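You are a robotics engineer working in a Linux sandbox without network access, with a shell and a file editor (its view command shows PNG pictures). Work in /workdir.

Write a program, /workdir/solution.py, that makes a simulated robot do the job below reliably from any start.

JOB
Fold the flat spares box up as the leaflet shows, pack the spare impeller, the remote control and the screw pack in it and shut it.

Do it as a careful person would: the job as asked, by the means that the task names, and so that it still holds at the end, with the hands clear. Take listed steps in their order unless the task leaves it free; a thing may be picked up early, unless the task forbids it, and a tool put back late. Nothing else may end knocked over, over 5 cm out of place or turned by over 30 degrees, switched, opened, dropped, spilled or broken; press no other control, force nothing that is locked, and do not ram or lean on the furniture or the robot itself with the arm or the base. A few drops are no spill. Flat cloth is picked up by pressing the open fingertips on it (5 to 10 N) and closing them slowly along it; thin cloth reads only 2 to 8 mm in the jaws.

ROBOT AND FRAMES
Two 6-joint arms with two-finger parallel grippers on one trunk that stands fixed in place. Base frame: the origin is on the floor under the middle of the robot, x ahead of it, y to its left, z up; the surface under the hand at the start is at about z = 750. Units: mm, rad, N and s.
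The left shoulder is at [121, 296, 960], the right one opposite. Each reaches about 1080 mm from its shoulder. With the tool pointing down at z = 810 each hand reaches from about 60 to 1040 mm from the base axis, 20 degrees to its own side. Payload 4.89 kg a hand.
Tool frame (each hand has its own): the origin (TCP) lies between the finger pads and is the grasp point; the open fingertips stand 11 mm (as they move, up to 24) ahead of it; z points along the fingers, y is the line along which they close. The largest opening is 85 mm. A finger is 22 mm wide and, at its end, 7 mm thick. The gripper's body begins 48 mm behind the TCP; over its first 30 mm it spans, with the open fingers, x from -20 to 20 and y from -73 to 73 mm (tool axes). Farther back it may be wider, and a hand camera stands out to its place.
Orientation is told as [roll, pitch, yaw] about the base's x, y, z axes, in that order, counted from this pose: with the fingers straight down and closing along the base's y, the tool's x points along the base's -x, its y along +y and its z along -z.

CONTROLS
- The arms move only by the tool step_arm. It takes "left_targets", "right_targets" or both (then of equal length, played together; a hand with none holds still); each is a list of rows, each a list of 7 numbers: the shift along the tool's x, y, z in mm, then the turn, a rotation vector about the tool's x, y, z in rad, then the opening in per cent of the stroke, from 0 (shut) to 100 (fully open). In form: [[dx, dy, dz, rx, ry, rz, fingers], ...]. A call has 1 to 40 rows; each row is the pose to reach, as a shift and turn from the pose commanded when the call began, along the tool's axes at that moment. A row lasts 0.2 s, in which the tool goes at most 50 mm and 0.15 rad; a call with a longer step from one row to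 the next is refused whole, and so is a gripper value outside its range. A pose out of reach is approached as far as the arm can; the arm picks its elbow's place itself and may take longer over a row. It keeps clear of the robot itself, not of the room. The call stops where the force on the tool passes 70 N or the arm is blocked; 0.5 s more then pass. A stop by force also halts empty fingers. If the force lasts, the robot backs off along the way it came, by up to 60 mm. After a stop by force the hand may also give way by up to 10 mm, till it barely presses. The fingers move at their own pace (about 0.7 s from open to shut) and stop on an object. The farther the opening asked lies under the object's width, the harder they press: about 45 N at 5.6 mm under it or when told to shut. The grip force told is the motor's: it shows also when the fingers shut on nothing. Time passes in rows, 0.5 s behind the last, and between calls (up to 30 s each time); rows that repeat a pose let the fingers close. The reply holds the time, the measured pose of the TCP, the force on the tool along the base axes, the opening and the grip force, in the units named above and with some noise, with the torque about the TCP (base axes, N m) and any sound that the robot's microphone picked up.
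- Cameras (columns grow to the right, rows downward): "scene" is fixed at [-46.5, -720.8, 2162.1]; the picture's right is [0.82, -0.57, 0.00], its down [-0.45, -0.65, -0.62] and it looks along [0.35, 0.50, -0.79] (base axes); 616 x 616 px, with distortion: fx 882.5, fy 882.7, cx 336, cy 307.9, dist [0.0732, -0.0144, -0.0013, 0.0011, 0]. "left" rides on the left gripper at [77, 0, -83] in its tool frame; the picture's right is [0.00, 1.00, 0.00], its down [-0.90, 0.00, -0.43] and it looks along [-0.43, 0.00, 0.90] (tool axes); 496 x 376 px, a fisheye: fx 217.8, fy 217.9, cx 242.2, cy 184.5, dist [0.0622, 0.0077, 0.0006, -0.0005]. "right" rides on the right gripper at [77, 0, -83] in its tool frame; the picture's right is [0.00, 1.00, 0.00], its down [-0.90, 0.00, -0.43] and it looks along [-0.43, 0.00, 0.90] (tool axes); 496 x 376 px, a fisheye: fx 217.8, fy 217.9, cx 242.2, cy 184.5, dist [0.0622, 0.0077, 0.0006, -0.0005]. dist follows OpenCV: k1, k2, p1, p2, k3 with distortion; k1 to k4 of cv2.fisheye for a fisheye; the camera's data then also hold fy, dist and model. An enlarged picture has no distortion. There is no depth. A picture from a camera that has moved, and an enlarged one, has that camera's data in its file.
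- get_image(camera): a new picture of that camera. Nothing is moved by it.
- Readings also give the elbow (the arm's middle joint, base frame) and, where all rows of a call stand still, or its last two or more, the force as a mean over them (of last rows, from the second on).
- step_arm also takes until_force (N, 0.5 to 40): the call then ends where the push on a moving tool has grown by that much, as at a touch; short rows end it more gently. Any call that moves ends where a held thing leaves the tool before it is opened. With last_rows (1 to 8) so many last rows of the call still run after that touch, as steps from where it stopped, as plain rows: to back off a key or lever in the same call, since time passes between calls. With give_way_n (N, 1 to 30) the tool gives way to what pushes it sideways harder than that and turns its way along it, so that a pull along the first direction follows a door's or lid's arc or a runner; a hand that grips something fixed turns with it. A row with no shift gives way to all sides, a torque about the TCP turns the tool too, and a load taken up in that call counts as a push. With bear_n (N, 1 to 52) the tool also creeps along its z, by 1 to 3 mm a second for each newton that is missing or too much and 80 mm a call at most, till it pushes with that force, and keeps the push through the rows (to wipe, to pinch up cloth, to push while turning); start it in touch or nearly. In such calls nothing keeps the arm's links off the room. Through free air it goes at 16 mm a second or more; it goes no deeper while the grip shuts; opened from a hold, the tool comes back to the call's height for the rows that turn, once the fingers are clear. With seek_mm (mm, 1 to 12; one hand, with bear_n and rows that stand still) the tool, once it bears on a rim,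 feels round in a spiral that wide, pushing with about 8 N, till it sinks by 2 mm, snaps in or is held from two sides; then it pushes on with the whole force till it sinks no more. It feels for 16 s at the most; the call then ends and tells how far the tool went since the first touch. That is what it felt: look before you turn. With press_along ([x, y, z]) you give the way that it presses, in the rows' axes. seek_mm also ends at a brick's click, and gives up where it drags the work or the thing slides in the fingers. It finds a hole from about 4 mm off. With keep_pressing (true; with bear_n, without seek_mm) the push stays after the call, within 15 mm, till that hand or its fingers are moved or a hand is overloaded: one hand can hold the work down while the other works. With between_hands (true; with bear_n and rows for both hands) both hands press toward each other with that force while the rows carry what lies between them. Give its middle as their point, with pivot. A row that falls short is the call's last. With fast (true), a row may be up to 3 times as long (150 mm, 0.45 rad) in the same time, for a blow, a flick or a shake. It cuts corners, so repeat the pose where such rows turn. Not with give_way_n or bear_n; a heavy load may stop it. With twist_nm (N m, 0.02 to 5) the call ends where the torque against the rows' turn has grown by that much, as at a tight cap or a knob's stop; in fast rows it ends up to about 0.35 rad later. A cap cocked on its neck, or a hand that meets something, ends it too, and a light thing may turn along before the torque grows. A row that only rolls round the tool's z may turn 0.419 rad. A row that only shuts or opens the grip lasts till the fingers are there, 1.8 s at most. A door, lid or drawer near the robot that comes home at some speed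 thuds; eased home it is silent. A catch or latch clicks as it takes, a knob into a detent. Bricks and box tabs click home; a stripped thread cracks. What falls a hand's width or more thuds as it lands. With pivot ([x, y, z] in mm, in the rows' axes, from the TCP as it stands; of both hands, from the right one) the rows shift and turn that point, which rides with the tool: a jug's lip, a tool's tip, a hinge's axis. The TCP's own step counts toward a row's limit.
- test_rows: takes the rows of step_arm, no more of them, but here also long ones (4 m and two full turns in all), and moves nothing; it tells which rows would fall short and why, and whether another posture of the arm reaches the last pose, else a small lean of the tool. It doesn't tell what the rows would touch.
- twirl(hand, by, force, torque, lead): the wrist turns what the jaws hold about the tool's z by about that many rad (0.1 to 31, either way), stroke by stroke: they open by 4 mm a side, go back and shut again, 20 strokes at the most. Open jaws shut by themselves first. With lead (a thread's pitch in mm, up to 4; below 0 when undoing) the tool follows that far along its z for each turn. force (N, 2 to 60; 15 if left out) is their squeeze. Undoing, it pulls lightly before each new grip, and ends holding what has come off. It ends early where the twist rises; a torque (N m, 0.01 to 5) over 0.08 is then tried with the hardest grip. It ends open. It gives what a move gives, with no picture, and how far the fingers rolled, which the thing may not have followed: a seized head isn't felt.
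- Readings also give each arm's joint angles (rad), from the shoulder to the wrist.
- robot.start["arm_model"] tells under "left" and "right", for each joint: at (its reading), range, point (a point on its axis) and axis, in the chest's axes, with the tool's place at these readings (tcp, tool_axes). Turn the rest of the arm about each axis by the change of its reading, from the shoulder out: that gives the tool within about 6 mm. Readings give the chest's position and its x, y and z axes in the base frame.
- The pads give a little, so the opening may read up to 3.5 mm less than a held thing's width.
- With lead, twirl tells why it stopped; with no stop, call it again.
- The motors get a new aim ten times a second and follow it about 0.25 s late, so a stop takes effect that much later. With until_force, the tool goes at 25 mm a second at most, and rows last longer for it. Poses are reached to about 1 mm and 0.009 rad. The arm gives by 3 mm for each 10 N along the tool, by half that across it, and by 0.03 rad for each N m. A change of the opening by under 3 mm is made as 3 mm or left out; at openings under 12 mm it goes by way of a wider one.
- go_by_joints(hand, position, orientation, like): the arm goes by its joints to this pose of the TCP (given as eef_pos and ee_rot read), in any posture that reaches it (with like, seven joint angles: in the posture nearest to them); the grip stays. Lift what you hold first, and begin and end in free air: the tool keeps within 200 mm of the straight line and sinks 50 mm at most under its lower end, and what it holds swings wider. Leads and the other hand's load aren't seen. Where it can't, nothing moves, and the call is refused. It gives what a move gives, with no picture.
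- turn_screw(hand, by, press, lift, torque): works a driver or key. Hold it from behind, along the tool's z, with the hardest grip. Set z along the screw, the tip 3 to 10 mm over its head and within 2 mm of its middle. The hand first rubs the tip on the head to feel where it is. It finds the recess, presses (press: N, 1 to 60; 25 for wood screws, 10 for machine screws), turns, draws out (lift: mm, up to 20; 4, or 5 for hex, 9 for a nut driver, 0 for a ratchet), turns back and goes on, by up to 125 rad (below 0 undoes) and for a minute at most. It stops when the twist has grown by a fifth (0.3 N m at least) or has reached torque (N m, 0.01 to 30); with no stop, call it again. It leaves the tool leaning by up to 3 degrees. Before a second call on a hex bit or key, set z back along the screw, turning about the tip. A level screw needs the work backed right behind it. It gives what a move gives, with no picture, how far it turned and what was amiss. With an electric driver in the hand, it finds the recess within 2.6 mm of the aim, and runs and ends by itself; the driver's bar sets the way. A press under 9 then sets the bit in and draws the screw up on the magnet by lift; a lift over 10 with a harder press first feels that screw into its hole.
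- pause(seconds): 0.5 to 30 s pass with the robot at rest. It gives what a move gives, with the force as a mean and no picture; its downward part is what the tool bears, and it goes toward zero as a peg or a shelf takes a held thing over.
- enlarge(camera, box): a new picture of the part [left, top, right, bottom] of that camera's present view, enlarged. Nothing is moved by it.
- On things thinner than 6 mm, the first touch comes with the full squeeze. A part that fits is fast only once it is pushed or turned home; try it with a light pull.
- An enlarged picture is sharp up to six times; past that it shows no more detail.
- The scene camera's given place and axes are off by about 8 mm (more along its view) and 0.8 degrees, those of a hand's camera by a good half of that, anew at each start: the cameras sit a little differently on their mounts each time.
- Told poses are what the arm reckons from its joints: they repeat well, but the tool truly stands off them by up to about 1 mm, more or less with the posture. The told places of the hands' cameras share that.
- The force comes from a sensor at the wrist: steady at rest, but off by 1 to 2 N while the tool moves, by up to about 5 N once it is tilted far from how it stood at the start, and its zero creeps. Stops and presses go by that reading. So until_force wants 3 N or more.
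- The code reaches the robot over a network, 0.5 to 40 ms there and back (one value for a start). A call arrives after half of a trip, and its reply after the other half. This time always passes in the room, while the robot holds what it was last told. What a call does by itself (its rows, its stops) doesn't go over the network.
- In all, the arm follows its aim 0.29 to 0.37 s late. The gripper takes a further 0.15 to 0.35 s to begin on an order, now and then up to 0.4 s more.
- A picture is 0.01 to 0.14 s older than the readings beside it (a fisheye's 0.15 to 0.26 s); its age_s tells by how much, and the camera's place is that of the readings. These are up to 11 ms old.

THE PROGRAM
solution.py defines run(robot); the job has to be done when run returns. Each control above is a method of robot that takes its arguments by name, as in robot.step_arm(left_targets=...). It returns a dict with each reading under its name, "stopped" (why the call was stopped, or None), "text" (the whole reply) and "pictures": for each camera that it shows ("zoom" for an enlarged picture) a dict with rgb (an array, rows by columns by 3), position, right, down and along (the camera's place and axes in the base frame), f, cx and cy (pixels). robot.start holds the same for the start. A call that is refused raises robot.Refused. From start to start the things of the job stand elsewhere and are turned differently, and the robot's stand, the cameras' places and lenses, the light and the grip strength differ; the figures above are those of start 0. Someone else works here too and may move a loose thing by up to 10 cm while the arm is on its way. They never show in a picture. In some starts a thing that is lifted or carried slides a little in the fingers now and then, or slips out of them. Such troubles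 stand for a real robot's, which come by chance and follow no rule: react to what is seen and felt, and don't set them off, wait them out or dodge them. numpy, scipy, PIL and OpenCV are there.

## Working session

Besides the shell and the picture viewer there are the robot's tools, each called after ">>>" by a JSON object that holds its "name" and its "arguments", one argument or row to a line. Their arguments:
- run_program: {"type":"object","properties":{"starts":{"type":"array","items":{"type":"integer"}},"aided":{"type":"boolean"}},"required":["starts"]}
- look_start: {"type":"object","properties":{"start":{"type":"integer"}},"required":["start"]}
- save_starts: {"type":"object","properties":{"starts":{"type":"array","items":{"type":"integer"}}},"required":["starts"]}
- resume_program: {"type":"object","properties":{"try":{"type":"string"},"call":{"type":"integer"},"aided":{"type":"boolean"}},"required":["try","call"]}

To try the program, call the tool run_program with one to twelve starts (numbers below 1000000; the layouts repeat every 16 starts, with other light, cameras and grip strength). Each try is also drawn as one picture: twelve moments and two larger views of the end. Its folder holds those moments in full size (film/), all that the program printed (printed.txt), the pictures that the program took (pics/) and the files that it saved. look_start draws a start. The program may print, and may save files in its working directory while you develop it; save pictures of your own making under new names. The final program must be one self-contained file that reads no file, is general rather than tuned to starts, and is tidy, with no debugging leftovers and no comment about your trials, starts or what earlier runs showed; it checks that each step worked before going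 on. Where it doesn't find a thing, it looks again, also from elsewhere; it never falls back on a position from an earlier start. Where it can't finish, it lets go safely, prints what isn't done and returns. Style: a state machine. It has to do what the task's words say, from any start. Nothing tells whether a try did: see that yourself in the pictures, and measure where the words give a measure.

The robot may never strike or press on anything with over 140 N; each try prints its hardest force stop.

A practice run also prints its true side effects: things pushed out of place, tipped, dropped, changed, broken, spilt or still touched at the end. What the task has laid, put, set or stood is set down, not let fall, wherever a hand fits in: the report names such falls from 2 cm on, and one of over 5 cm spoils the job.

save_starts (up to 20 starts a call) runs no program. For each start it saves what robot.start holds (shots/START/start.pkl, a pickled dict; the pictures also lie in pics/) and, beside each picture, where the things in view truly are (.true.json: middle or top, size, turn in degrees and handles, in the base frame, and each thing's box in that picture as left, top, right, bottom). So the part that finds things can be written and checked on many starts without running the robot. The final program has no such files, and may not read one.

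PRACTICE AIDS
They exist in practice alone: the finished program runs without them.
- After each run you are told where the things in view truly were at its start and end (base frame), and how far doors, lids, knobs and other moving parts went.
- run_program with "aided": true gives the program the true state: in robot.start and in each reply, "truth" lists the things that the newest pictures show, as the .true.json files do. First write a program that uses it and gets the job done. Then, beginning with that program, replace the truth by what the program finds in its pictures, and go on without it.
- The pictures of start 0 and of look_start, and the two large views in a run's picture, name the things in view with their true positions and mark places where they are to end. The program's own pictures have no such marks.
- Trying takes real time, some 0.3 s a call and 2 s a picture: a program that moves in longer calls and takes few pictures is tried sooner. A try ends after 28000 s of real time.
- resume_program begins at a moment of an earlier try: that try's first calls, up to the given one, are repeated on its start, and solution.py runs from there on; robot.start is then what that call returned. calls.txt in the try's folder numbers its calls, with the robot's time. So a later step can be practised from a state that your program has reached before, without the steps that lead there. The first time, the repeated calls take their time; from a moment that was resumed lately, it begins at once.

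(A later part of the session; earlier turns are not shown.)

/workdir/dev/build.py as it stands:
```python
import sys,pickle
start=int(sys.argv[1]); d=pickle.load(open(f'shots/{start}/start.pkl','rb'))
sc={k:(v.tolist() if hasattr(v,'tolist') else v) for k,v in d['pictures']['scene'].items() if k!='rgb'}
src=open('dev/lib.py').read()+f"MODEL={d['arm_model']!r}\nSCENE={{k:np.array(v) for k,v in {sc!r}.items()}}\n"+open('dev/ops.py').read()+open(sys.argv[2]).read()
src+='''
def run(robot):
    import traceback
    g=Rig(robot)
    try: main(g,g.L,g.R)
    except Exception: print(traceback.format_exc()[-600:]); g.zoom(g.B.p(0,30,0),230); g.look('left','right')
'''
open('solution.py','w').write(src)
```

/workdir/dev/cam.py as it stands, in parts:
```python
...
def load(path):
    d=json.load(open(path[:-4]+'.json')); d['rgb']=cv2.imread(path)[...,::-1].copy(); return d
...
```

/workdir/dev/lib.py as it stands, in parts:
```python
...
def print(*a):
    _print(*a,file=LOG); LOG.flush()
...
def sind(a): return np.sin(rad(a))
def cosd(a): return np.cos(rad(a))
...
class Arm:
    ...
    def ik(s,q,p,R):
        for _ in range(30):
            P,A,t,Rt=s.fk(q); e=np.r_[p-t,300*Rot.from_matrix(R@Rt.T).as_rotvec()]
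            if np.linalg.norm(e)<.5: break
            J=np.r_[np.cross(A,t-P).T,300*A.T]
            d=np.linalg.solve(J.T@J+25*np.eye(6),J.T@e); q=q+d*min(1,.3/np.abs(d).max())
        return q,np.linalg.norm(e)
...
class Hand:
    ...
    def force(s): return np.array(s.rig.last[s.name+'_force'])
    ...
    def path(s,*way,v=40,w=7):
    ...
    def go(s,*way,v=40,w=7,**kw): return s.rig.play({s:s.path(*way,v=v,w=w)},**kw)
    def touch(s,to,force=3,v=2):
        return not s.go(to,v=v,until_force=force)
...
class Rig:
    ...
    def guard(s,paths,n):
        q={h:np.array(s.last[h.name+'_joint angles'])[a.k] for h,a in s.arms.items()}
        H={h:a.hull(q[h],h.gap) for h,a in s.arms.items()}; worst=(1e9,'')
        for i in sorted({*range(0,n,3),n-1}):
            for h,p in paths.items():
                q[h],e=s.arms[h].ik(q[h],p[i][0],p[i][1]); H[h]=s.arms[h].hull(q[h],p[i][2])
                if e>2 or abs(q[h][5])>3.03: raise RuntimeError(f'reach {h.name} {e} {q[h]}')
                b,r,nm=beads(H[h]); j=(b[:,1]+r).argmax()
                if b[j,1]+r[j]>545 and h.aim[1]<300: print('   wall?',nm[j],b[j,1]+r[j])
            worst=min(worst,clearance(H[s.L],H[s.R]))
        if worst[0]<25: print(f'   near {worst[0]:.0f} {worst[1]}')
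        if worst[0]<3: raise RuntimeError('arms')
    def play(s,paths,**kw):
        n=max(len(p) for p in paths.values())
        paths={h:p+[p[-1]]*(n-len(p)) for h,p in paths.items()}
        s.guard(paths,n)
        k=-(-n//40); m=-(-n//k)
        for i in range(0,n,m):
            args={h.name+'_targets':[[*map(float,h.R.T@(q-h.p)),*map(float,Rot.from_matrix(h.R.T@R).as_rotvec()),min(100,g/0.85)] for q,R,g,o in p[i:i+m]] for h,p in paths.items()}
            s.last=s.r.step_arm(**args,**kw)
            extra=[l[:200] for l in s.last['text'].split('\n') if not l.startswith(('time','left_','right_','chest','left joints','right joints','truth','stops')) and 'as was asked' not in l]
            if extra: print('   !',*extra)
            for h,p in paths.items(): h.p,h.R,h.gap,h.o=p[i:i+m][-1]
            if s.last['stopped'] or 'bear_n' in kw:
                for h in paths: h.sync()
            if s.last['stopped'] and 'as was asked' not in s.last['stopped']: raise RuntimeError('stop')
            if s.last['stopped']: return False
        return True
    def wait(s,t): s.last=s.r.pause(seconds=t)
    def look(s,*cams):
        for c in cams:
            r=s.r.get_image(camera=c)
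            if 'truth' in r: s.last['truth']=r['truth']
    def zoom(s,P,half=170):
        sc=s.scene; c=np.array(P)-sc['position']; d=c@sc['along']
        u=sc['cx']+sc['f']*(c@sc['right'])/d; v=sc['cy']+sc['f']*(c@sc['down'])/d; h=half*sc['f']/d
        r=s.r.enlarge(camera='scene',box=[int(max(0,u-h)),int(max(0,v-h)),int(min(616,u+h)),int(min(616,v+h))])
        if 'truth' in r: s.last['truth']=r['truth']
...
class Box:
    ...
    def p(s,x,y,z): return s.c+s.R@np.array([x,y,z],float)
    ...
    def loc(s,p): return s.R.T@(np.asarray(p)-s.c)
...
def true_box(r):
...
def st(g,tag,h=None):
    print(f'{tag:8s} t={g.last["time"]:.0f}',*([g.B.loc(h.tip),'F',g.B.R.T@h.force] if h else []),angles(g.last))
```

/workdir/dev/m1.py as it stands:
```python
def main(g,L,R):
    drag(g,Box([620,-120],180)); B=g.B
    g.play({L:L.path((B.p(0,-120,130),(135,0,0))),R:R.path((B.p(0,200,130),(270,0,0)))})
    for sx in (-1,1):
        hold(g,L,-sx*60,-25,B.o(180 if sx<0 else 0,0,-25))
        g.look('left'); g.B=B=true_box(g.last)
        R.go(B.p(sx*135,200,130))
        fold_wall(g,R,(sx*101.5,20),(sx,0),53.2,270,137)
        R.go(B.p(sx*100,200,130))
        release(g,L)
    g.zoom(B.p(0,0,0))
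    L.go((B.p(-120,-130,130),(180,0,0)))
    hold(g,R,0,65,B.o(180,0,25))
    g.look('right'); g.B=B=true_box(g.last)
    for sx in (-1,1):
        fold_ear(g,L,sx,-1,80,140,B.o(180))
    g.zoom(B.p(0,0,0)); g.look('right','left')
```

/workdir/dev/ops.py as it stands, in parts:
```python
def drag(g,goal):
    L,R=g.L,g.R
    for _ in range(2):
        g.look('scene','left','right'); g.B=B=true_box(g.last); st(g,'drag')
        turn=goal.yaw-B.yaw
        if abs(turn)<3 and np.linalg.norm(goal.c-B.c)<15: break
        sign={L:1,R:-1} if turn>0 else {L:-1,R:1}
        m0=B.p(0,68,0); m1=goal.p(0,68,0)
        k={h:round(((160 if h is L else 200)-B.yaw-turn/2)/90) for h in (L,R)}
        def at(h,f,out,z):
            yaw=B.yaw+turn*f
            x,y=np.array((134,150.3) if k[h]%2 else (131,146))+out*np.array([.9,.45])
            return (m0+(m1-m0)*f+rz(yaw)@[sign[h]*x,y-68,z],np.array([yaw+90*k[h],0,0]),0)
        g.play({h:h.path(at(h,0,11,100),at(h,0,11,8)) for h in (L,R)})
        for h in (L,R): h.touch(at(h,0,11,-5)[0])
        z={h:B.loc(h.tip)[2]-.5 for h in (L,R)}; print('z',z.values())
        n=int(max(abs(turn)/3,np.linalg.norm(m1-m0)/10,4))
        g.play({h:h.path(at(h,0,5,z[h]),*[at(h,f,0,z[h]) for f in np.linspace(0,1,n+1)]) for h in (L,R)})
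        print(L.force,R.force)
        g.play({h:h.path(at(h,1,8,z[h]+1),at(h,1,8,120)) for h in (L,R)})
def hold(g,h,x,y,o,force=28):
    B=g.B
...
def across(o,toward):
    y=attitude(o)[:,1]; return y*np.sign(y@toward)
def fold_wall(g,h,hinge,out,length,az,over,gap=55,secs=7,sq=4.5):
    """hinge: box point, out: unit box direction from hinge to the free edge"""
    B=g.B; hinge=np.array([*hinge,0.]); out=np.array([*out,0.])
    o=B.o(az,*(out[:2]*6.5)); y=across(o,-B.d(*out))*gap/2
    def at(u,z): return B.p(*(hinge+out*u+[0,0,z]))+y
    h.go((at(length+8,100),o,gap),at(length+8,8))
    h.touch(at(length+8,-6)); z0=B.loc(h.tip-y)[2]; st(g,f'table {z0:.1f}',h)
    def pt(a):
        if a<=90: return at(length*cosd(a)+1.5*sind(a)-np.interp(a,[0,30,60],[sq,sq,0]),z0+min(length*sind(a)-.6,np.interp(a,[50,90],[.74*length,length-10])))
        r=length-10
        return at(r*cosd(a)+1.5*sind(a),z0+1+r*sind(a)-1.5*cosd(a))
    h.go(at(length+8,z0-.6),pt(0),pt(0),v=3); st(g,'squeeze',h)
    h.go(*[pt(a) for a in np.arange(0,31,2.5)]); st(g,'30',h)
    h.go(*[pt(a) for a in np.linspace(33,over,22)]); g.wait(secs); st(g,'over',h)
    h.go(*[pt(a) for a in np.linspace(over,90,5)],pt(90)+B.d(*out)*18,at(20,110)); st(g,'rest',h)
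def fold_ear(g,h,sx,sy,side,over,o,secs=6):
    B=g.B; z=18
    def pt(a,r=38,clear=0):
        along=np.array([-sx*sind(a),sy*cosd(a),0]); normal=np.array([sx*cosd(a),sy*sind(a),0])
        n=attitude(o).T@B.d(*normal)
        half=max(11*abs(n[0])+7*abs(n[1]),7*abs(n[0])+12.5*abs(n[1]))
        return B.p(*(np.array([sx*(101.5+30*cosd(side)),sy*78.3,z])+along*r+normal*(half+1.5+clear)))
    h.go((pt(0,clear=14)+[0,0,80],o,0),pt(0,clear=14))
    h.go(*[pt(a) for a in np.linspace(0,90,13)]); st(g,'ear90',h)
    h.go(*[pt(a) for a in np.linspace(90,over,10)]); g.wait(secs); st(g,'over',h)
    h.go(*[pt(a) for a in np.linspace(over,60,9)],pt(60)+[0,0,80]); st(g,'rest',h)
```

View /workdir/runs/015_start3/film.png

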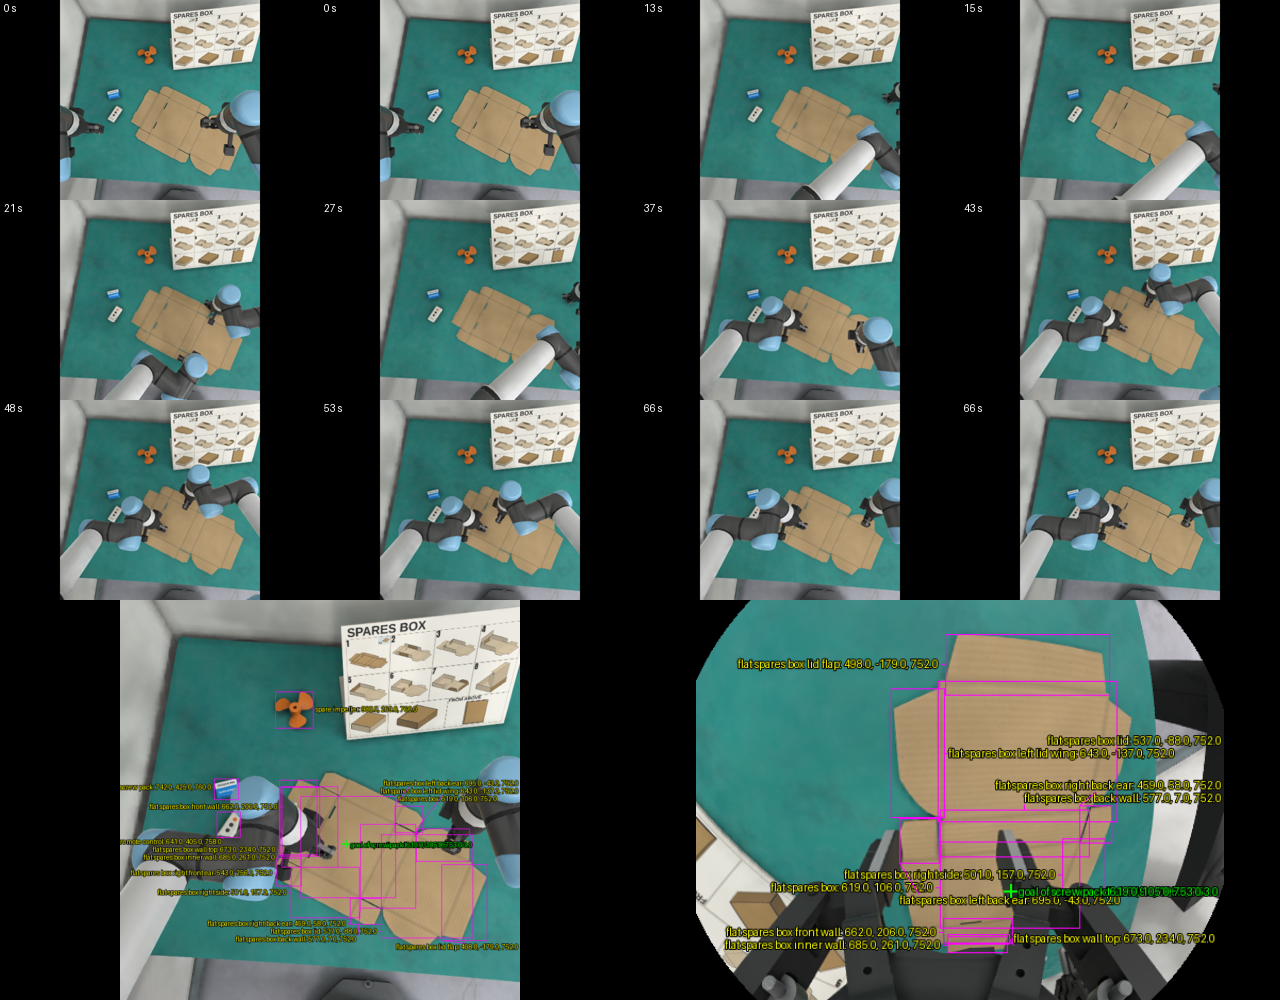

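```bash
cd /workdir; cut -c1-200 runs/015_start3/calls.txt | head -20; ls runs/015_start3/film
```

```text
1 0.1 s get_image
2 0.1 s get_image
3 0.1 s get_image
4 3.8 s step_arm
5 5.7 s step_arm
6 7.6 s step_arm
7 13.2 s step_arm
8 14.7 s step_arm
9 14.7 s get_image
10 14.7 s get_image
11 14.7 s get_image
12 17.6 s step_arm
13 19.4 s step_arm
14 21.3 s step_arm
15 26.9 s step_arm
16 28.3 s step_arm
17 32.0 s step_arm
18 34.2 s step_arm
19 36.0 s step_arm
20 37.0 s step_arm
00_0s.png
01_0s.png
02_13s.png
03_15s.png
04_21s.png
05_27s.png
06_37s.png
07_43s.png
08_48s.png
09_53s.png
10_66s.png
11_66s.png
```

```bash
cd /workdir; cat dev/e5.py; cat runs/010_start8/log.txt | head -50; cat dev/m2.py
```

```text
def run(robot):
    g=Rig(robot); T=truth(robot.start); b=T['flat spares box']; B=Box([627.5,75.3],b['yaw'])
    RR=frame(B.d(0,0,-1),x=B.d(-1,0,0)); off=np.array([-11,0,TIP])
    def at(x,z): return B.p(x,0,z)-RR@off
    def st(tag):
        p,R=g.pose('right'); print(f'  {tag:5s}',B.loc(p+R@off)[[0,2]],'F',B.R.T@g.force('right'),angles(g.last))
    def pt(a):
        r=np.radians(a)
        if a<=90: return at(-101.5-53.2*np.cos(r)-1.5*np.sin(r),min(53.2*np.sin(r)-8,np.interp(a,[50,90],[35,44])))
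        return at(-101.5-43*np.cos(r)-1.5*np.sin(r),1.5+43*np.sin(r)-1.5*np.cos(r))
    g.go('right',(at(-165,10),))
    A=130
    for hold in (0,0,0,2,5,10,20,30,30):
        g.go('right',*[(pt(a),) for a in np.linspace(22.5,A,12)])
        if hold: g.last=robot.pause(seconds=hold)
        st(f'h{hold}')
        g.go('right',*[(pt(a),) for a in np.arange(A,29,-15)],(at(-160,10),)); st('  rel')
    g.last=robot.pause(seconds=30); st('  30s')
  h0    [-76.3  35.5] F [-3.5  0.1  1.7] ls=128 box[628.0, 76.0, 751.0] 96.0 t0
    rel [-160.3    9.6] F [ 0.3 -0.1  0.4] ls=64 box[628.0, 76.0, 751.0] 96.0 t0
  h0    [-76.1  36.1] F [-3.   0.7  0.7] ls=128 box[628.0, 76.0, 751.0] 96.0 t0
    rel [-160.4   10. ] F [0.4 0.8 0.5] ls=68 box[628.0, 76.0, 751.0] 96.0 t0
  h0    [-75.9  35.8] F [-3.7  0.4  1.4] ls=129 box[628.0, 76.0, 751.0] 96.0 t0
    rel [-160.4    9.8] F [0.9 0.  0. ] ls=70 box[628.0, 76.0, 751.0] 96.0 t0
  h2    [-75.7  35.7] F [-3.1  0.4  1.8] ls=129 box[628.0, 76.0, 751.0] 96.0 t0
    rel [-160.6    9.7] F [-0.3  0.4  1. ] ls=74 box[628.0, 76.0, 751.0] 96.0 t0
  h5    [-75.8  35.5] F [-2.3 -0.4  2.2] ls=129 box[628.0, 76.0, 751.0] 96.0 t0
    rel [-160.6   10.3] F [1.4 0.1 0.3] ls=76 box[628.0, 76.0, 751.0] 96.0 t0
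  h10   [-76.1  35.7] F [-2.2 -0.5  1.4] ls=129 box[628.0, 76.0, 751.0] 96.0 t0
    rel [-160.3   10.5] F [ 0.6 -0.6  0.3] ls=76 box[628.0, 76.0, 751.0] 96.0 t0
  h20   [-75.6  35.7] F [-2.5 -0.5  2.6] ls=129 box[628.0, 76.0, 751.0] 96.0 t0
    rel [-160.1    9.7] F [ 0.6 -0.1  0.6] ls=76 box[628.0, 76.0, 751.0] 96.0 t0
  h30   [-75.9  35.8] F [-2.4 -0.5  2.2] ls=129 box[628.0, 76.0, 751.0] 96.0 t0
    rel [-160.1    9.8] F [0.6 0.3 1.1] ls=76 box[628.0, 76.0, 751.0] 96.0 t0
  h30   [-75.6  35.8] F [-2.2 -0.6  1. ] ls=129 box[628.0, 76.0, 751.0] 96.0 t0
    rel [-159.9    9.8] F [0.5 0.7 0.7] ls=76 box[628.0, 76.0, 751.0] 96.0 t0
    30s [-159.9   10.1] F [0.4 0.2 0.7] ls=76 box[628.0, 76.0, 751.0] 96.0 t0
def run(robot):
    g=Rig(robot); L,h=g.L,g.R
    g.B=B=Box([619.0,109.0],156); g.look('right')
    h.go(B.p(-175,0,30)); L.sync(); L.press(35)
    def trial(name,o,gap,half,sqs):
        def at(u,z): return B.p(-101.5-u-half,0,z)
        h.go((at(62,30),o,gap),at(62,7),None,None)
        h.touch(at(62,-6)); z0=B.loc(h.tip)[2]
        def pt(a,sq): return at(53.2*cosd(a)+1.5*sind(a)-sq,z0+53.2*sind(a)-.6)
        for sq in sqs:
            h.go(at(58,z0-.6),pt(0,sq),pt(0,sq),v=3); F=(B.R.T@h.force)[[0,2]]; a0=truth(g.last)['left side']['now']
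            h.go(*[pt(a,sq) for a in range(2,15,2)])
            T=truth(g.last)['left side']['now']; t=B.loc(h.tip)
            print(name,sq,f'z0 {z0:.1f} a0 {a0}',F,'->',(B.R.T@h.force)[[0,2]],f'ang {T:.1f} overlap {1.5+53.2*sind(T)-1.5*cosd(T)-t[2]+z0:.1f}', B.loc(truth(g.last)['left side']['pivot'])[0].round(1))
            h.go(at(62,14),at(40-(half if gap else 0)*0,14),at(40,z0+1.5),None,at(40,12),at(60,12),at(60,2),v=10)
    trial('B',B.o(180),0,11,(2,3.2,4.5,6.5))
    trial('B back',B.o(180,4,0),0,11,(2,3.2,4.5))
    trial('B fwd',B.o(180,-3,0),0,11,(2,3.2,4.5))
    trial('A',B.o(270),0,6.5,(2,3.2,4.5,6.5))
    trial('A fwd',B.o(270,-5,0),0,6.5,(2,3.2,4.5))
    trial('C',B.o(270,-6,0),85,-42.3,(2,3.2,4.5,6.5))
```

```bash
cd /workdir; cat runs/013_start3/log.txt | head -50; ls runs
```

```text
B 2 z0 0.3 a0 1.3 [-4.3  0.6] -> [ 0.  -0.5] ang 0.0 overlap -12.4 -101.6
B 3.2 z0 0.3 a0 -0.0 [-6.2  0.4] -> [0. 0.] ang -0.0 overlap -12.1 -101.6
B 4.5 z0 0.3 a0 -0.0 [-9.2  1.9] -> [-0.3 -0.2] ang 0.0 overlap -12.5 -101.6
B 6.5 z0 0.3 a0 0.3 [-14.6   0.1] -> [-13.4  -1.2] ang 14.0 overlap -0.1 -101.6
B back 2 z0 1.3 a0 0.1 [-6.8 -0.1] -> [ 0.3 -0.2] ang 0.3 overlap -11.5 -101.6
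B back 3.2 z0 1.3 a0 0.3 [-9.9  0.3] -> [-0.   0.3] ang -0.0 overlap -11.9 -101.6
B back 4.5 z0 1.3 a0 0.2 [-13.3  -0.2] -> [-12.   -1.6] ang 12.7 overlap 0.1 -101.6
B fwd 2 z0 0.9 a0 -0.0 [-6.1 -0.2] -> [0.3 0.1] ang 0.6 overlap -11.6 -102.5
B fwd 3.2 z0 0.9 a0 0.1 [-8.2 -0.1] -> [ 0.1 -0.6] ang 0.1 overlap -11.6 -102.5
B fwd 4.5 z0 0.9 a0 0.9 [-12.9   0.1] -> [-0.1  0.1] ang 0.0 overlap -12.2 -102.5
A 2 z0 0.3 a0 -0.0 [-4.6  0.9] -> [-0.6 -0.4] ang 0.0 overlap -12.0 -102.5
A 3.2 z0 0.3 a0 -0.0 [-7.4 -0.2] -> [-6.9 -2.4] ang 12.2 overlap 0.1 -102.5
A 4.5 z0 0.3 a0 0.0 [-9.5 -0.5] -> [-9.  -1.9] ang 13.7 overlap -0.1 -103.0
A 6.5 z0 0.3 a0 0.8 [-12.9  -0.1] -> [-11.4  -1.4] ang 14.2 overlap 0.1 -103.0
A fwd 2 z0 0.8 a0 -0.0 [-2.7  3.5] -> [-0.5 -0.5] ang -0.0 overlap -11.9 -103.0
A fwd 3.2 z0 0.8 a0 -0.0 [-3.3  4.3] -> [ 0.4 -0.2] ang -0.0 overlap -12.1 -103.0
A fwd 4.5 z0 0.8 a0 -0.0 [-3.5  6.2] -> [-0.2 -0.2] ang -0.0 overlap -11.6 -103.0
C 2 z0 5.3 a0 -0.0 [-6.3  0.7] -> [-7.1 -2.1] ang 12.0 overlap -0.3 -103.0
C 3.2 z0 5.3 a0 -0.0 [-9.   0.3] -> [-9.1 -1.8] ang 12.6 overlap 0.3 -103.0
C 4.5 z0 5.3 a0 0.1 [-13.3   0.4] -> [-11.2  -1.1] ang 13.8 overlap 0.6 -103.0
C 6.5 z0 5.3 a0 0.6 [-17.4  -0.1] -> [-14.7  -0.3] ang 14.9 overlap 0.8 -102.0
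002_start3
003_start3
004_start3
005_start8
006_start8
007_start8
008_start8
009_start8
010_start8
011_start3
012_start3
013_start3
014_start3
015_start3
```

```bash
cd /workdir; cat > dev/m3.py <<'E'
def main(g,L,R):
    g.look('right'); g.B=B=true_box(g.last)
    h=R
    for name,o,dz in (('long',B.o(180),-2),('flat',B.o(270),-2),('flat0',B.o(270),0)):
        h.go((B.p(-175,60,40),o,0),B.p(-175,60,8)); h.touch(B.p(-175,60,-5)); z0=B.loc(h.tip)[2]; st(g,name,h)
        for x in (-168,-162,-156,-150,-140):
            h.go(B.p(x,60,z0+dz),v=3); st(g,str(x),h)
        h.go(B.p(-150,60,40)); g.look('right'); g.B=B=true_box(g.last)
    g.zoom(B.p(0,0,0))
E
python3 dev/build.py 3 dev/m3.py
```

```text
(no output)
```

>>> {"name": "run_program", "arguments": {
  "starts": [3],
  "aided": true
}}

```text
start 3: the program ran to its end; ended at 33 s after 29 calls; force stops 0; side effects: none; picture: runs/016_start3/film.png
truly, at the start (base frame, mm): flat spares box middle [619.0, 110.0, 751.0], turned 156.0 degrees; spare impeller middle [980.0, 269.0, 760.0], turned -56.0 degrees; flat spares box inside top [618.0, 108.0, 753.0], turned 156.0 degrees; remote control middle [641.0, 405.0, 758.0], turned -117.0 degrees; screw pack middle [742.0, 425.0, 760.0], turned 108.0 degrees; flat spares box right front ear middle [545.0, 260.0, 751.0], turned to -0.0 degrees (shut 90.0, open 0.0); flat spares box lid middle [533.0, -83.0, 751.0], turned to 0.0 degrees (shut 90.0, open 0.0); flat spares box back wall middle [575.0, 11.0, 751.0], turned to -0.0 degrees (shut 90.0, open 0.0); flat spares box left lid wing middle [639.0, -134.0, 751.0], turned to 0.0 degrees (shut 90.0, open 0.0); flat spares box right lid wing middle [425.0, -39.0, 751.0], turned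 to 0.0 degrees (shut 90.0, open 0.0); flat spares box left back ear middle [692.0, -40.0, 751.0], turned to 0.0 degrees (shut 90.0, open 0.0); flat spares box lid flap middle [493.0, -173.0, 751.0], turned to 0.0 degrees (shut 90.0, open 0.0); flat spares box right back ear middle [458.0, 64.0, 751.0], turned to 0.0 degrees (shut 90.0, open 0.0); flat spares box inner wall middle [687.0, 263.0, 751.0], turned to -0.0 degrees (shut 90.0, open 0.0); flat spares box wall top middle [675.0, 236.0, 751.0], turned to -0.0 degrees (shut 90.0, open 0.0); flat spares box front wall middle [663.0, 209.0, 751.0], turned to -0.0 degrees (shut 90.0, open 0.0)
truly, at the end (base frame, mm): flat spares box middle [563.0, 135.0, 752.0], turned 156.0 degrees; spare impeller middle [980.0, 269.0, 760.0], turned -56.0 degrees; flat spares box inside top [562.0, 133.0, 753.0], turned 156.0 degrees; remote control middle [641.0, 405.0, 758.0], turned -117.0 degrees; screw pack middle [742.0, 425.0, 760.0], turned 108.0 degrees; flat spares box left back ear middle [637.0, -15.0, 752.0], turned to 0.0 degrees (shut 90.0, open 0.0); flat spares box left side middle [680.0, 83.0, 752.0], turned to -0.0 degrees (shut 90.0, open 0.0); flat spares box left lid wing middle [584.0, -109.0, 752.0], turned to 0.0 degrees (shut 90.0, open 0.0); flat spares box left front ear middle [723.0, 182.0, 752.0], turned to 0.0 degrees (shut 90.0, open 0.0); flat spares box back wall middle [519.0, 36.0, 752.0], turned to -0.0 degrees (shut 90.0, open 0.0); flat spares box lid middle [478.0, -59.0, 752.0], turned to 0.0 degrees (shut 90.0, open 0.0); flat spares box front wall middle [606.0, 234.0, 752.0], turned to 0.0 degrees (shut 90.0, open 0.0); flat spares box wall top middle [619.0, 261.0, 752.0],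 turned to -0.0 degrees (shut 90.0, open 0.0); flat spares box inner wall middle [630.0, 288.0, 752.0], turned to -0.0 degrees (shut 90.0, open 0.0); flat spares box right back ear middle [402.0, 88.0, 752.0], turned to 0.0 degrees (shut 90.0, open 0.0); flat spares box lid flap middle [438.0, -149.0, 752.0], turned to -0.0 degrees (shut 90.0, open 0.0)
truly, parts that move: flat spares box right front ear turns from 90 (shut) to 0 (open) degrees: -0 at the start, -0 to -0 on the way, -0 at the end; flat spares box lid turns from 90 (shut) to 0 (open) degrees: 0 at the start, 0 to 0 on the way, 0 at the end; flat spares box back wall turns from 90 (shut) to 0 (open) degrees: -0 at the start, -0 to -0 on the way, -0 at the end; flat spares box left lid wing turns from 90 (shut) to 0 (open) degrees: 0 at the start, 0 to 0 on the way, 0 at the end; flat spares box right lid wing turns from 90 (shut) to 0 (open) degrees: 0 at the start, 0 to 0 on the way, 0 at the end; flat spares box left back ear turns from 90 (shut) to 0 (open) degrees: 0 at the start, 0 to 0 on the way, 0 at the end; flat spares box lid flap turns from 90 (shut) to 0 (open) degrees: 0 at the start, 0 to 0 on the way, -0 at the end; flat spares box right back ear turns from 90 (shut) to 0 (open) degrees: 0 at the start, 0 to 0 on the way, 0 at the end
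```

```bash
cd /workdir; d=$(ls -d runs/* | tail -1); cat $d/log.txt
```

```text
long     t=4 [-175.    60.9    0.4] F [ 0.1 -0.3  0.9]  box(619,110,0;156,t0)
-168     t=6 [-169.7   59.2    0.4] F [-2.6  0.2  3.9]  box(619,110,0;156,t0)
-162     t=7 [-163.4   58.9    0.6] F [-3.1  0.7  4.1]  box(617,111,1;156,t0)
-156     t=8 [-158.    59.1    0.4] F [-4.2  0.2  4.4]  box(612,113,0;156,t0)
-150     t=9 [-151.3   59.1    0.4] F [-3.9  0.1  4.9]  box(606,116,1;156,t0)
-140     t=10 [-142.1   58.8    0.6] F [-3.7 -0.5  4.3]  box(598,119,1;156,t0)
flat     t=16 [-175.3   59.1    0.4] F [ 0.1 -0.3  0.7]  box(596,120,1;156,t0)
-168     t=18 [-169.8   60.4    0.5] F [-2.8  0.3  4.5]  box(596,120,1;156,t0)
-162     t=19 [-163.8   60.1    0.4] F [-3.2  0.3  4. ]  box(596,120,1;156,t0)
-156     t=20 [-158.    60.2    0.6] F [-3.5  0.1  4. ]  box(594,121,1;156,t0)
-150     t=21 [-152.    60.     0.4] F [-3.2 -0.9  4.1]  box(588,123,1;156,t0)
-140     t=22 [-141.4   59.9    0.3] F [-3.6  0.2  4.3]  box(579,128,1;156,t0)
flat0    t=26 [-174.5   59.9    0.4] F [ 0.1 -0.2  0.7]  box(578,128,1;156,t0)
-168     t=27 [-168.8   60.4    0.5] F [-0.1 -0.7  0.3]  box(578,128,1;156,t0)
-162     t=28 [-162.5   60.1    0.3] F [-0.2 -0.4  0.4]  box(578,128,1;156,t0)
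-156     t=29 [-156.8   59.9    0.4] F [-0.8 -0.1  0.2]  box(574,130,1;156,t0)
-150     t=30 [-151.    60.1    0.5] F [-0.7 -0.3  0.8]  box(569,132,1;156,t0)
-140     t=32 [-141.5   59.8    2.9] F [-2.3 -0.3  4.5]  box(563,135,1;156,t0)
```

```bash
cd /workdir
cat > dev/dry.py <<'E'
"""offline run of solution.py against an ideal kinematic robot (guard checks only)"""
import sys,pickle,numpy as np
from scipy.spatial.transform import Rotation as Rot
start=int(sys.argv[1]); S={}
exec(open('solution.py').read(),S)
d=pickle.load(open(f'shots/{start}/start.pkl','rb'))
class Fake:
    def __init__(s):
        s.start={k:v for k,v in d.items() if k!='pictures'}; s.s=dict(s.start); s.s['stopped']=None; s.s['text']=''; s.s['truth']=[]
        s.arms={n:S['Arm'](d['arm_model'][n],np.array([0,0,960.])) for n in ('left','right')}
    def step_arm(s,until_force=None,**kw):
        s.s=dict(s.s); s.s['stopped']=None; n=0
        for h,a in s.arms.items():
            rows=kw.get(h+'_targets')
            if not rows: continue
            p=np.array(s.s[h+'_eef_pos'],float); R=Rot.from_euler('xyz',s.s[h+'_ee_rot']).as_matrix()@S['R0']
            Q=np.array(s.s[h+'_joint angles'],float); q=Q[a.k]; prev=np.zeros(6); n=len(rows)
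            for r in rows:
                assert np.linalg.norm(np.array(r[:3])-prev[:3])<=50.01,'step'
                assert (Rot.from_rotvec(r[3:6])*Rot.from_rotvec(prev[3:]).inv()).magnitude()<=.1501,'turn'
                prev=np.array(r[:6]); P=p+R@r[:3]; RR=R@Rot.from_rotvec(r[3:6]).as_matrix(); q,e=a.ik(q,P,RR); gap=r[6]*.85
                low=(P+RR[:,2]*S['reach'](gap))[2]-abs(RR[2,1])*gap/2
                if until_force and low<750.5: P[2]+=750.5-low; s.s['stopped']='as was asked'; break
            Q[a.k]=q; s.s.update({h+'_eef_pos':P,h+'_ee_rot':Rot.from_matrix(RR@S['R0'].T).as_euler('xyz'),h+'_joint angles':Q,h+'_opening':gap})
        s.s['time']+=.2*n+.5
        return s.s
    def pause(s,seconds): s.s['time']+=seconds; return s.s
    def get_image(s,**k): return s.s
    enlarge=get_image
S['true_box']=lambda r:S['Box']([620,-120],180)
S['DRY']=True
S['st']=lambda g,tag,h=None:None
S['print']=print
f=Fake(); S['run'](f); print('time',f.s['time'])
E
python3 - <<'E'
s=open('dev/ops.py').read()
s=s.replace('''        z={h:B.loc(h.tip)[2]-.5 for h in (L,R)}; print('z',z.values())
        n=int(max(abs(turn)/3,np.linalg.norm(m1-m0)/10,4))
        g.play({h:h.path(at(h,0,5,z[h]),*[at(h,f,0,z[h]) for f in np.linspace(0,1,n+1)]) for h in (L,R)})
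        print(L.force,R.force)
        g.play({h:h.path(at(h,1,8,z[h]+1),at(h,1,8,120)) for h in (L,R)})
''','''        z={h:B.loc(h.tip)[2]-2.5 for h in (L,R)}; F0={h:h.force[2]-1 for h in (L,R)}
        n=math.ceil(max(abs(turn)/25,np.linalg.norm(m1-m0)/60))
        g.play({h:h.path(at(h,0,11,z[h]),at(h,0,0,z[h]),v=4) for h in (L,R)})
        for i in range(n):
            g.play({h:h.path(*[at(h,(i+f)/n,0,z[h]) for f in np.linspace(.1,1,10)]) for h in (L,R)})
            print(L.force,R.force)
            for h in (L,R): z[h]+=np.clip((h.force[2]-F0[h]-7)/4,-1.5,1.5)
        g.play({h:h.path(at(h,1,8,z[h]+2),at(h,1,8,120)) for h in (L,R)})
''')
s=s.replace("h.go(at(length+8,z0-.6),pt(0),pt(0),v=3)","h.go(at(length+8,z0-2),at(length-sq,z0-2),pt(0),v=3)")
open('dev/ops.py','w').write(s)
s=open('dev/m1.py').read()
s=s.replace("B.o(180 if sx<0 else 0,0,-25)","B.o(180,0,-28)")
open('dev/m1.py','w').write(s)
s=open('dev/lib.py').read()
s=s.replace("print(f'   near {worst[0]:.0f} {worst[1]}')","print(f'   near {worst[0]:.0f} {worst[1]}',[(h.name,g_[-1][0].round()) for h,g_ in paths.items()])")
open('dev/lib.py','w').write(s)
E
python3 dev/build.py 3 dev/m1.py; python3 dev/dry.py 3
```

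```text
   ! 
   ! 
   ! 
   ! 
   ! 
   ! 
   ! 
   ! 
   ! 
   ! 
   ! 
   ! 
   ! 
   ! 
   ! 
   ! 
   ! 
   ! 
   ! 
   ! 
   ! 
   ! 
   ! 
   ! 
   ! 
   ! 
   ! 
   ! 
   ! 
   ! 
   ! 
   ! 
   ! 
   ! 
   ! 
   ! 
   ! 
time 108.49999999999999
```

```bash
cd /workdir; sed -i "s/if not l.startswith(('time'/if l and not l.startswith(('time'/" dev/lib.py; python3 dev/build.py 3 dev/m1.py
```

```text
(no output)
```

>>> {"name": "run_program", "arguments": {
  "starts": [3],
  "aided": true
}}

```text
start 3: the program ran to its end; ended at 138 s after 63 calls; force stops 0; side effects: kit box is still touched; picture: runs/017_start3/film.png
truly, at the start (base frame, mm): flat spares box middle [619.0, 110.0, 751.0], turned 156.0 degrees; spare impeller middle [980.0, 269.0, 760.0], turned -56.0 degrees; flat spares box inside top [618.0, 108.0, 753.0], turned 156.0 degrees; remote control middle [641.0, 405.0, 758.0], turned -117.0 degrees; screw pack middle [742.0, 425.0, 760.0], turned 108.0 degrees; flat spares box right front ear middle [545.0, 260.0, 751.0], turned to -0.0 degrees (shut 90.0, open 0.0); flat spares box lid middle [533.0, -83.0, 751.0], turned to 0.0 degrees (shut 90.0, open 0.0); flat spares box back wall middle [575.0, 11.0, 751.0], turned to -0.0 degrees (shut 90.0, open 0.0); flat spares box left lid wing middle [639.0, -134.0, 751.0], turned to 0.0 degrees (shut 90.0, open 0.0); flat spares box right lid wing middle [425.0, -39.0, 751.0], turned to 0.0 degrees (shut 90.0, open 0.0); flat spares box left back ear middle [692.0, -40.0, 751.0], turned to 0.0 degrees (shut 90.0, open 0.0); flat spares box lid flap middle [493.0, -173.0, 751.0], turned to 0.0 degrees (shut 90.0, open 0.0); flat spares box right back ear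 middle [458.0, 64.0, 751.0], turned to 0.0 degrees (shut 90.0, open 0.0); flat spares box inner wall middle [687.0, 263.0, 751.0], turned to -0.0 degrees (shut 90.0, open 0.0); flat spares box wall top middle [675.0, 236.0, 751.0], turned to -0.0 degrees (shut 90.0, open 0.0); flat spares box front wall middle [663.0, 209.0, 751.0], turned to -0.0 degrees (shut 90.0, open 0.0)
truly, at the end (base frame, mm): flat spares box middle [618.0, -117.0, 751.0], turned -179.0 degrees; spare impeller middle [980.0, 269.0, 760.0], turned -56.0 degrees; flat spares box inside top [618.0, -119.0, 753.0], turned -179.0 degrees; remote control middle [641.0, 405.0, 758.0], turned -117.0 degrees; screw pack middle [742.0, 425.0, 760.0], turned 108.0 degrees; flat spares box back wall middle [620.0, -225.0, 751.0], turned to 0.0 degrees (shut 90.0, open 0.0); flat spares box right front ear middle [488.0, -12.0, 752.0], turned to 0.0 degrees (shut 90.0, open 0.0); flat spares box right back ear middle [492.0, -227.0, 752.0], turned to 0.0 degrees (shut 90.0, open 0.0); flat spares box left back ear middle [748.0, -222.0, 753.0], turned to 0.0 degrees (shut 90.0, open 0.0); flat spares box lid middle [622.0, -328.0, 752.0], turned to -0.0 degrees (shut 90.0, open 0.0); flat spares box front wall middle [616.0, -9.0, 751.0], turned to -0.0 degrees (shut 90.0, open 0.0); flat spares box right side middle [490.0, -120.0, 752.0], turned to 0.0 degrees (shut 90.0, open 0.0); flat spares box wall top middle [615.0, 21.0, 751.0], turned to 0.0 degrees (shut 90.0, open 0.0); flat spares box left side middle [746.0, -115.0, 753.0], turned to 3.4 degrees (shut 90.0, open 0.0); flat spares box inner wall middle [615.0, 50.0, 752.0], turned to 0.0 degrees (shut 90.0, open 0.0); flat spares box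 right lid wing middle [505.0, -334.0, 752.0], turned to 0.0 degrees (shut 90.0, open 0.0)
truly, parts that move: flat spares box right front ear turns from 90 (shut) to 0 (open) degrees: -0 at the start, -0 to -0 on the way, 0 at the end; flat spares box lid turns from 90 (shut) to 0 (open) degrees: 0 at the start, 0 to 0 on the way, -0 at the end; flat spares box back wall turns from 90 (shut) to 0 (open) degrees: -0 at the start, -0 to -0 on the way, 0 at the end; flat spares box left lid wing turns from 90 (shut) to 0 (open) degrees: 0 at the start, 0 to 0 on the way, 0 at the end; flat spares box right lid wing turns from 90 (shut) to 0 (open) degrees: 0 at the start, 0 to 0 on the way, 0 at the end; flat spares box left back ear turns from 90 (shut) to 0 (open) degrees: 0 at the start, 0 to 0 on the way, 0 at the end; flat spares box lid flap turns from 90 (shut) to 0 (open) degrees: 0 at the start, 0 to 0 on the way, 0 at the end; flat spares box right back ear turns from 90 (shut) to 0 (open) degrees: 0 at the start, 0 to 0 on the way, 0 at the end
```

```bash
cd /workdir; d=$(ls -d runs/* | tail -1); cat $d/log.txt
```

```text
drag     t=0  box(619,110,0;156,t0)
[-4.1  7.  11. ] [-2.1  5.3  6.6]
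[-2.1  3.   4.4] [-1.7  5.   5.5]
[-2.8  5.4  7.7] [-0.9  6.4  7.6]
[-2.1  4.5  5.9] [-2.3  4.3  5.1]
drag     t=21  box(616,-117,1;181,t0)
table 1.1 t=35 [-133.8   18.8    4.2] F [-0.8 -1.1  1.9]  box(616,-117,0;181,t0)
squeeze  t=37 [-125.7   20.7    4.1] F [-10.2  -1.7   0.4]  box(616,-117,0;181,t0)
30       t=40 [-116.9   20.5   30. ] F [-0.5 -0.7  0.5] ls=3 box(616,-117,0;181,t0)
over     t=53 [-44.1  20.1  35.8] F [-0.8 -0.9  0.7] ls=3 box(616,-117,0;181,t0)
rest     t=55 [-94.6  20.6 112.9] F [-0.3 -0.8  0.6] ls=3 box(616,-117,0;181,t0)
table 1.1 t=71 [134.8  20.    4.2] F [ 0.8  0.6 -0.2] ls=3 box(616,-117,0;181,t0)
squeeze  t=73 [125.9  20.3   3.3] F [ 9.2 -2.   3.6] ls=3 box(616,-117,0;181,t0)
30       t=76 [116.6  20.2  29.5] F [ 0.7  0.3 -0.8] ls=3 box(616,-117,0;181,t0)
over     t=88 [43.5 20.8 35.5] F [1.  0.1 0.1] ls=3 box(617,-117,0;181,t0)
rest     t=91 [ 94.2  20.3 112.8] F [ 0.7 -0.  -0.3] ls=3 box(617,-117,0;181,t0)
ear90    t=108 [-68.2 -92.5  18.4] F [-0.  -0.1  0.1] ls=3 box(617,-117,0;181,t0)
over     t=117 [-70.6 -59.   18.1] F [0.4 0.1 0.3] ls=3 box(618,-117,0;181,t0)
rest     t=120 [ -81.3 -111.6   98.1] F [ 0.2  0.5 -0.3] ls=3 box(618,-117,0;181,t0)
ear90    t=126 [ 69.  -91.6  18.4] F [0.  0.  0.2] ls=3 box(618,-117,0;181,t0)
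over     t=135 [ 71.1 -58.2  17.8] F [-0.3 -0.1  0. ] ls=3 box(618,-117,0;181,t0)
rest     t=138 [  82.8 -111.    98.4] F [-0.1  0.  -0.7] ls=3 box(618,-117,0;181,t0)
```

```bash
cd /workdir; python3 - <<'E'
s=open('dev/ops.py').read()
a=s.index("def fold_wall("); b=s.index("def fold_ear(")
s=s[:a]+'''def fold_wall(g,h,hinge,out,length,az,over,gap=55,secs=6,N=18):
    """hinge: box point, out: unit box direction from hinge to the free edge"""
    B=g.B; hinge=np.array([*hinge,0.]); out=np.array([*out,0.])
    o=B.o(az,*(out[:2]*6.5)); y=across(o,-B.d(*out))*gap/2
    def at(u,z): return B.p(*(hinge+out*u+[0,0,z]))+y
    h.go((at(length+8,100),o,gap),at(length+8,8))
    h.touch(at(length+8,-6)); z0=B.loc(h.tip-y)[2]; st(g,f'table {z0:.1f}',h); F0=h.force
    sq=6
    h.go(at(length+8,z0-2),at(length-sq,z0-2),at(length-sq,z0-.8),v=3)
    sq+=np.clip((N-(h.force-F0)@B.d(*out))/2.3,-4,6)
    def pt(a):
        if a<=90: return at(length*cosd(a)+1.5*sind(a)-np.interp(a,[0,25,45,60],[sq,sq,sq*.6,0]),z0+min(length*sind(a)-.8,np.interp(a,[50,90],[.74*length,length-10])))
        r=length-10
        return at(r*cosd(a)+1.5*sind(a),z0+1+r*sind(a)-1.5*cosd(a))
    h.go(pt(0),pt(0)); st(g,f'squeeze {sq:.1f}',h)
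    for a0 in (0,10,20,30,40): h.go(*[pt(a) for a in np.linspace(a0+2.5,a0+10,4)]); st(g,f'{a0+10}',h)
    h.go(*[pt(a) for a in np.linspace(54,over,18)]); g.wait(secs); st(g,'over',h)
    h.go(*[pt(a) for a in np.linspace(over,90,5)],pt(90)+B.d(*out)*18,at(20,110)); st(g,'rest',h)
'''+s[b:]
open('dev/ops.py','w').write(s)
E
python3 dev/build.py 3 dev/m1.py; sed -n 10,20p runs/017_start3/calls.txt
```

```text
10 16.8 s step_arm
11 19.4 s step_arm
12 21.1 s step_arm
13 21.1 s get_image
14 21.1 s get_image
15 21.1 s get_image
16 24.4 s step_arm
17 27.2 s step_arm
18 28.9 s step_arm
19 29.9 s step_arm
20 29.9 s get_image
```

>>> {"name": "resume_program", "arguments": {
  "try": "017_start3",
  "call": 12,
  "aided": true
}}

```text
start 3: the program ran to its end; ended at 145 s after 61 calls; force stops 0; side effects: kit box is still touched; picture: runs/018_start3/film.png
truly, at the start (base frame, mm): flat spares box middle [619.0, 110.0, 751.0], turned 156.0 degrees; spare impeller middle [980.0, 269.0, 760.0], turned -56.0 degrees; flat spares box inside top [618.0, 108.0, 753.0], turned 156.0 degrees; remote control middle [641.0, 405.0, 758.0], turned -117.0 degrees; screw pack middle [742.0, 425.0, 760.0], turned 108.0 degrees; flat spares box right front ear middle [545.0, 260.0, 751.0], turned to -0.0 degrees (shut 90.0, open 0.0); flat spares box lid middle [533.0, -83.0, 751.0], turned to 0.0 degrees (shut 90.0, open 0.0); flat spares box back wall middle [575.0, 11.0, 751.0], turned to -0.0 degrees (shut 90.0, open 0.0); flat spares box left lid wing middle [639.0, -134.0, 751.0], turned to 0.0 degrees (shut 90.0, open 0.0); flat spares box right lid wing middle [425.0, -39.0, 751.0], turned to 0.0 degrees (shut 90.0, open 0.0); flat spares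 box left back ear middle [692.0, -40.0, 751.0], turned to 0.0 degrees (shut 90.0, open 0.0); flat spares box lid flap middle [493.0, -173.0, 751.0], turned to 0.0 degrees (shut 90.0, open 0.0); flat spares box right back ear middle [458.0, 64.0, 751.0], turned to 0.0 degrees (shut 90.0, open 0.0); flat spares box inner wall middle [687.0, 263.0, 751.0], turned to -0.0 degrees (shut 90.0, open 0.0); flat spares box wall top middle [675.0, 236.0, 751.0], turned to -0.0 degrees (shut 90.0, open 0.0); flat spares box front wall middle [663.0, 209.0, 751.0], turned to -0.0 degrees (shut 90.0, open 0.0)
truly, at the end (base frame, mm): flat spares box middle [619.0, -118.0, 751.0], turned -179.0 degrees; spare impeller middle [980.0, 269.0, 760.0], turned -56.0 degrees; flat spares box inside top [619.0, -119.0, 753.0], turned -179.0 degrees; remote control middle [641.0, 405.0, 758.0], turned -117.0 degrees; screw pack middle [742.0, 425.0, 760.0], turned 108.0 degrees; flat spares box back wall middle [622.0, -226.0, 751.0], turned to 0.0 degrees (shut 90.0, open 0.0); flat spares box right front ear middle [489.0, -13.0, 757.0], turned to 0.0 degrees (shut 90.0, open 0.0); flat spares box right back ear middle [494.0, -228.0, 757.0], turned to 0.0 degrees (shut 90.0, open 0.0); flat spares box left back ear middle [749.0, -222.0, 758.0], turned to 0.0 degrees (shut 90.0, open 0.0); flat spares box lid middle [624.0, -329.0, 752.0], turned to -0.0 degrees (shut 90.0, open 0.0); flat spares box front wall middle [617.0, -9.0, 752.0], turned to 0.0 degrees (shut 90.0, open 0.0); flat spares box right side middle [492.0, -121.0, 757.0], turned to 11.1 degrees (shut 90.0, open 0.0); flat spares box wall top middle [616.0, 21.0, 752.0], turned to 0.0 degrees (shut 90.0, open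 0.0); flat spares box left side middle [747.0, -115.0, 758.0], turned to 13.1 degrees (shut 90.0, open 0.0); flat spares box inner wall middle [615.0, 50.0, 752.0], turned to 0.0 degrees (shut 90.0, open 0.0); flat spares box right lid wing middle [507.0, -335.0, 752.0], turned to 0.0 degrees (shut 90.0, open 0.0)
truly, parts that move: flat spares box right front ear turns from 90 (shut) to 0 (open) degrees: -0 at the start, -0 to -0 on the way, 0 at the end; flat spares box lid turns from 90 (shut) to 0 (open) degrees: 0 at the start, 0 to 0 on the way, -0 at the end; flat spares box back wall turns from 90 (shut) to 0 (open) degrees: -0 at the start, -0 to -0 on the way, 0 at the end; flat spares box left lid wing turns from 90 (shut) to 0 (open) degrees: 0 at the start, 0 to 0 on the way, 0 at the end; flat spares box right lid wing turns from 90 (shut) to 0 (open) degrees: 0 at the start, 0 to 0 on the way, 0 at the end; flat spares box left back ear turns from 90 (shut) to 0 (open) degrees: 0 at the start, 0 to 0 on the way, 0 at the end; flat spares box lid flap turns from 90 (shut) to 0 (open) degrees: 0 at the start, 0 to 0 on the way, 0 at the end; flat spares box right back ear turns from 90 (shut) to 0 (open) degrees: 0 at the start, 0 to 0 on the way, 0 at the end
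```

```bash
cd /workdir; d=$(ls -d runs/* | tail -1); cat $d/log.txt
```

```text
drag     t=21  box(616,-117,1;181,t0)
table 0.8 t=36 [-135.5   20.     3.9] F [-0.8 -0.4  2.2]  box(616,-117,0;181,t0)
squeeze 8.4 t=39 [-125.1   20.7    4.8] F [-17.7  -1.4   0.6] ls=2 box(616,-117,0;181,t0)
10       t=40 [-123.9   20.8   13.6] F [-16.1   0.1   0.8] ls=12 box(616,-117,0;181,t0)
20       t=42 [-121.1   21.    22.8] F [-13.6   0.2   1.3] ls=22 box(616,-117,0;181,t0)
30       t=43 [-117.    20.9   31.4] F [-11.2   0.4   2. ] ls=32 box(615,-117,0;181,t0)
40       t=45 [-110.3   20.5   37. ] F [-1.3 -0.9  0.3] ls=13 box(616,-117,0;181,t0)
50       t=47 [-106.8   20.3   42.5] F [-1.2 -0.8  0.7] ls=13 box(616,-117,0;181,t0)
over     t=57 [-44.1  20.1  35.4] F [-0.6 -1.1  0.7] ls=13 box(616,-117,0;181,t0)
rest     t=60 [-95.4  20.5 112.7] F [-1.  -0.6 -0.4] ls=13 box(616,-117,0;181,t0)
table 0.9 t=74 [134.1  19.6   4. ] F [1.5 0.4 1.1] ls=13 box(616,-117,0;181,t0)
squeeze 9.4 t=78 [123.6  20.5   3.2] F [16.5  2.   3.4] ls=13 box(617,-117,0;181,t0)
10       t=79 [122.8  20.6  10.7] F [15.7  2.3 -0.5] ls=13 rs=8 box(618,-117,0;181,t0)
20       t=80 [120.8  20.6  19.2] F [14.3  2.3 -0.4] ls=13 rs=18 box(618,-117,0;181,t0)
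30       t=82 [116.8  20.9  28.8] F [10.5  1.9  0.5] ls=13 rs=29 box(618,-117,0;181,t0)
40       t=84 [109.3  20.1  37.3] F [ 0.8  0.2 -0.3] ls=13 rs=11 box(618,-117,0;181,t0)
50       t=86 [106.5  20.4  43. ] F [ 0.8  0.4 -0.8] ls=13 rs=11 box(618,-118,0;181,t0)
over     t=96 [44.4 20.6 35.1] F [1.  0.3 0.2] ls=13 rs=11 box(618,-118,0;181,t0)
rest     t=98 [ 94.6  20.4 113.2] F [ 1.6 -0.  -0.9] ls=13 rs=11 box(618,-118,0;181,t0)
ear90    t=115 [-70.6 -92.   18.2] F [0.  0.2 0.1] ls=13 rs=11 box(619,-118,0;181,t0)
over     t=124 [-72.4 -59.2  17.9] F [ 0.   0.1 -0.1] ls=13 rs=11 box(619,-118,0;181,t0)
rest     t=127 [ -82.9 -110.9   98.6] F [-0.5  0.3 -0.1] ls=13 rs=11 box(619,-118,0;181,t0)
ear90    t=132 [ 66.9 -91.9  18.2] F [-0.  -0.1  0. ] ls=13 rs=11 box(619,-118,0;181,t0)
over     t=142 [ 69.2 -59.   17.9] F [-0.2  0.1  0.2] ls=13 rs=11 box(619,-118,0;181,t0)
rest     t=144 [  80.8 -111.1   98.3] F [-0.2  0.2 -0.4] ls=13 rs=11 box(619,-118,0;181,t0)
```

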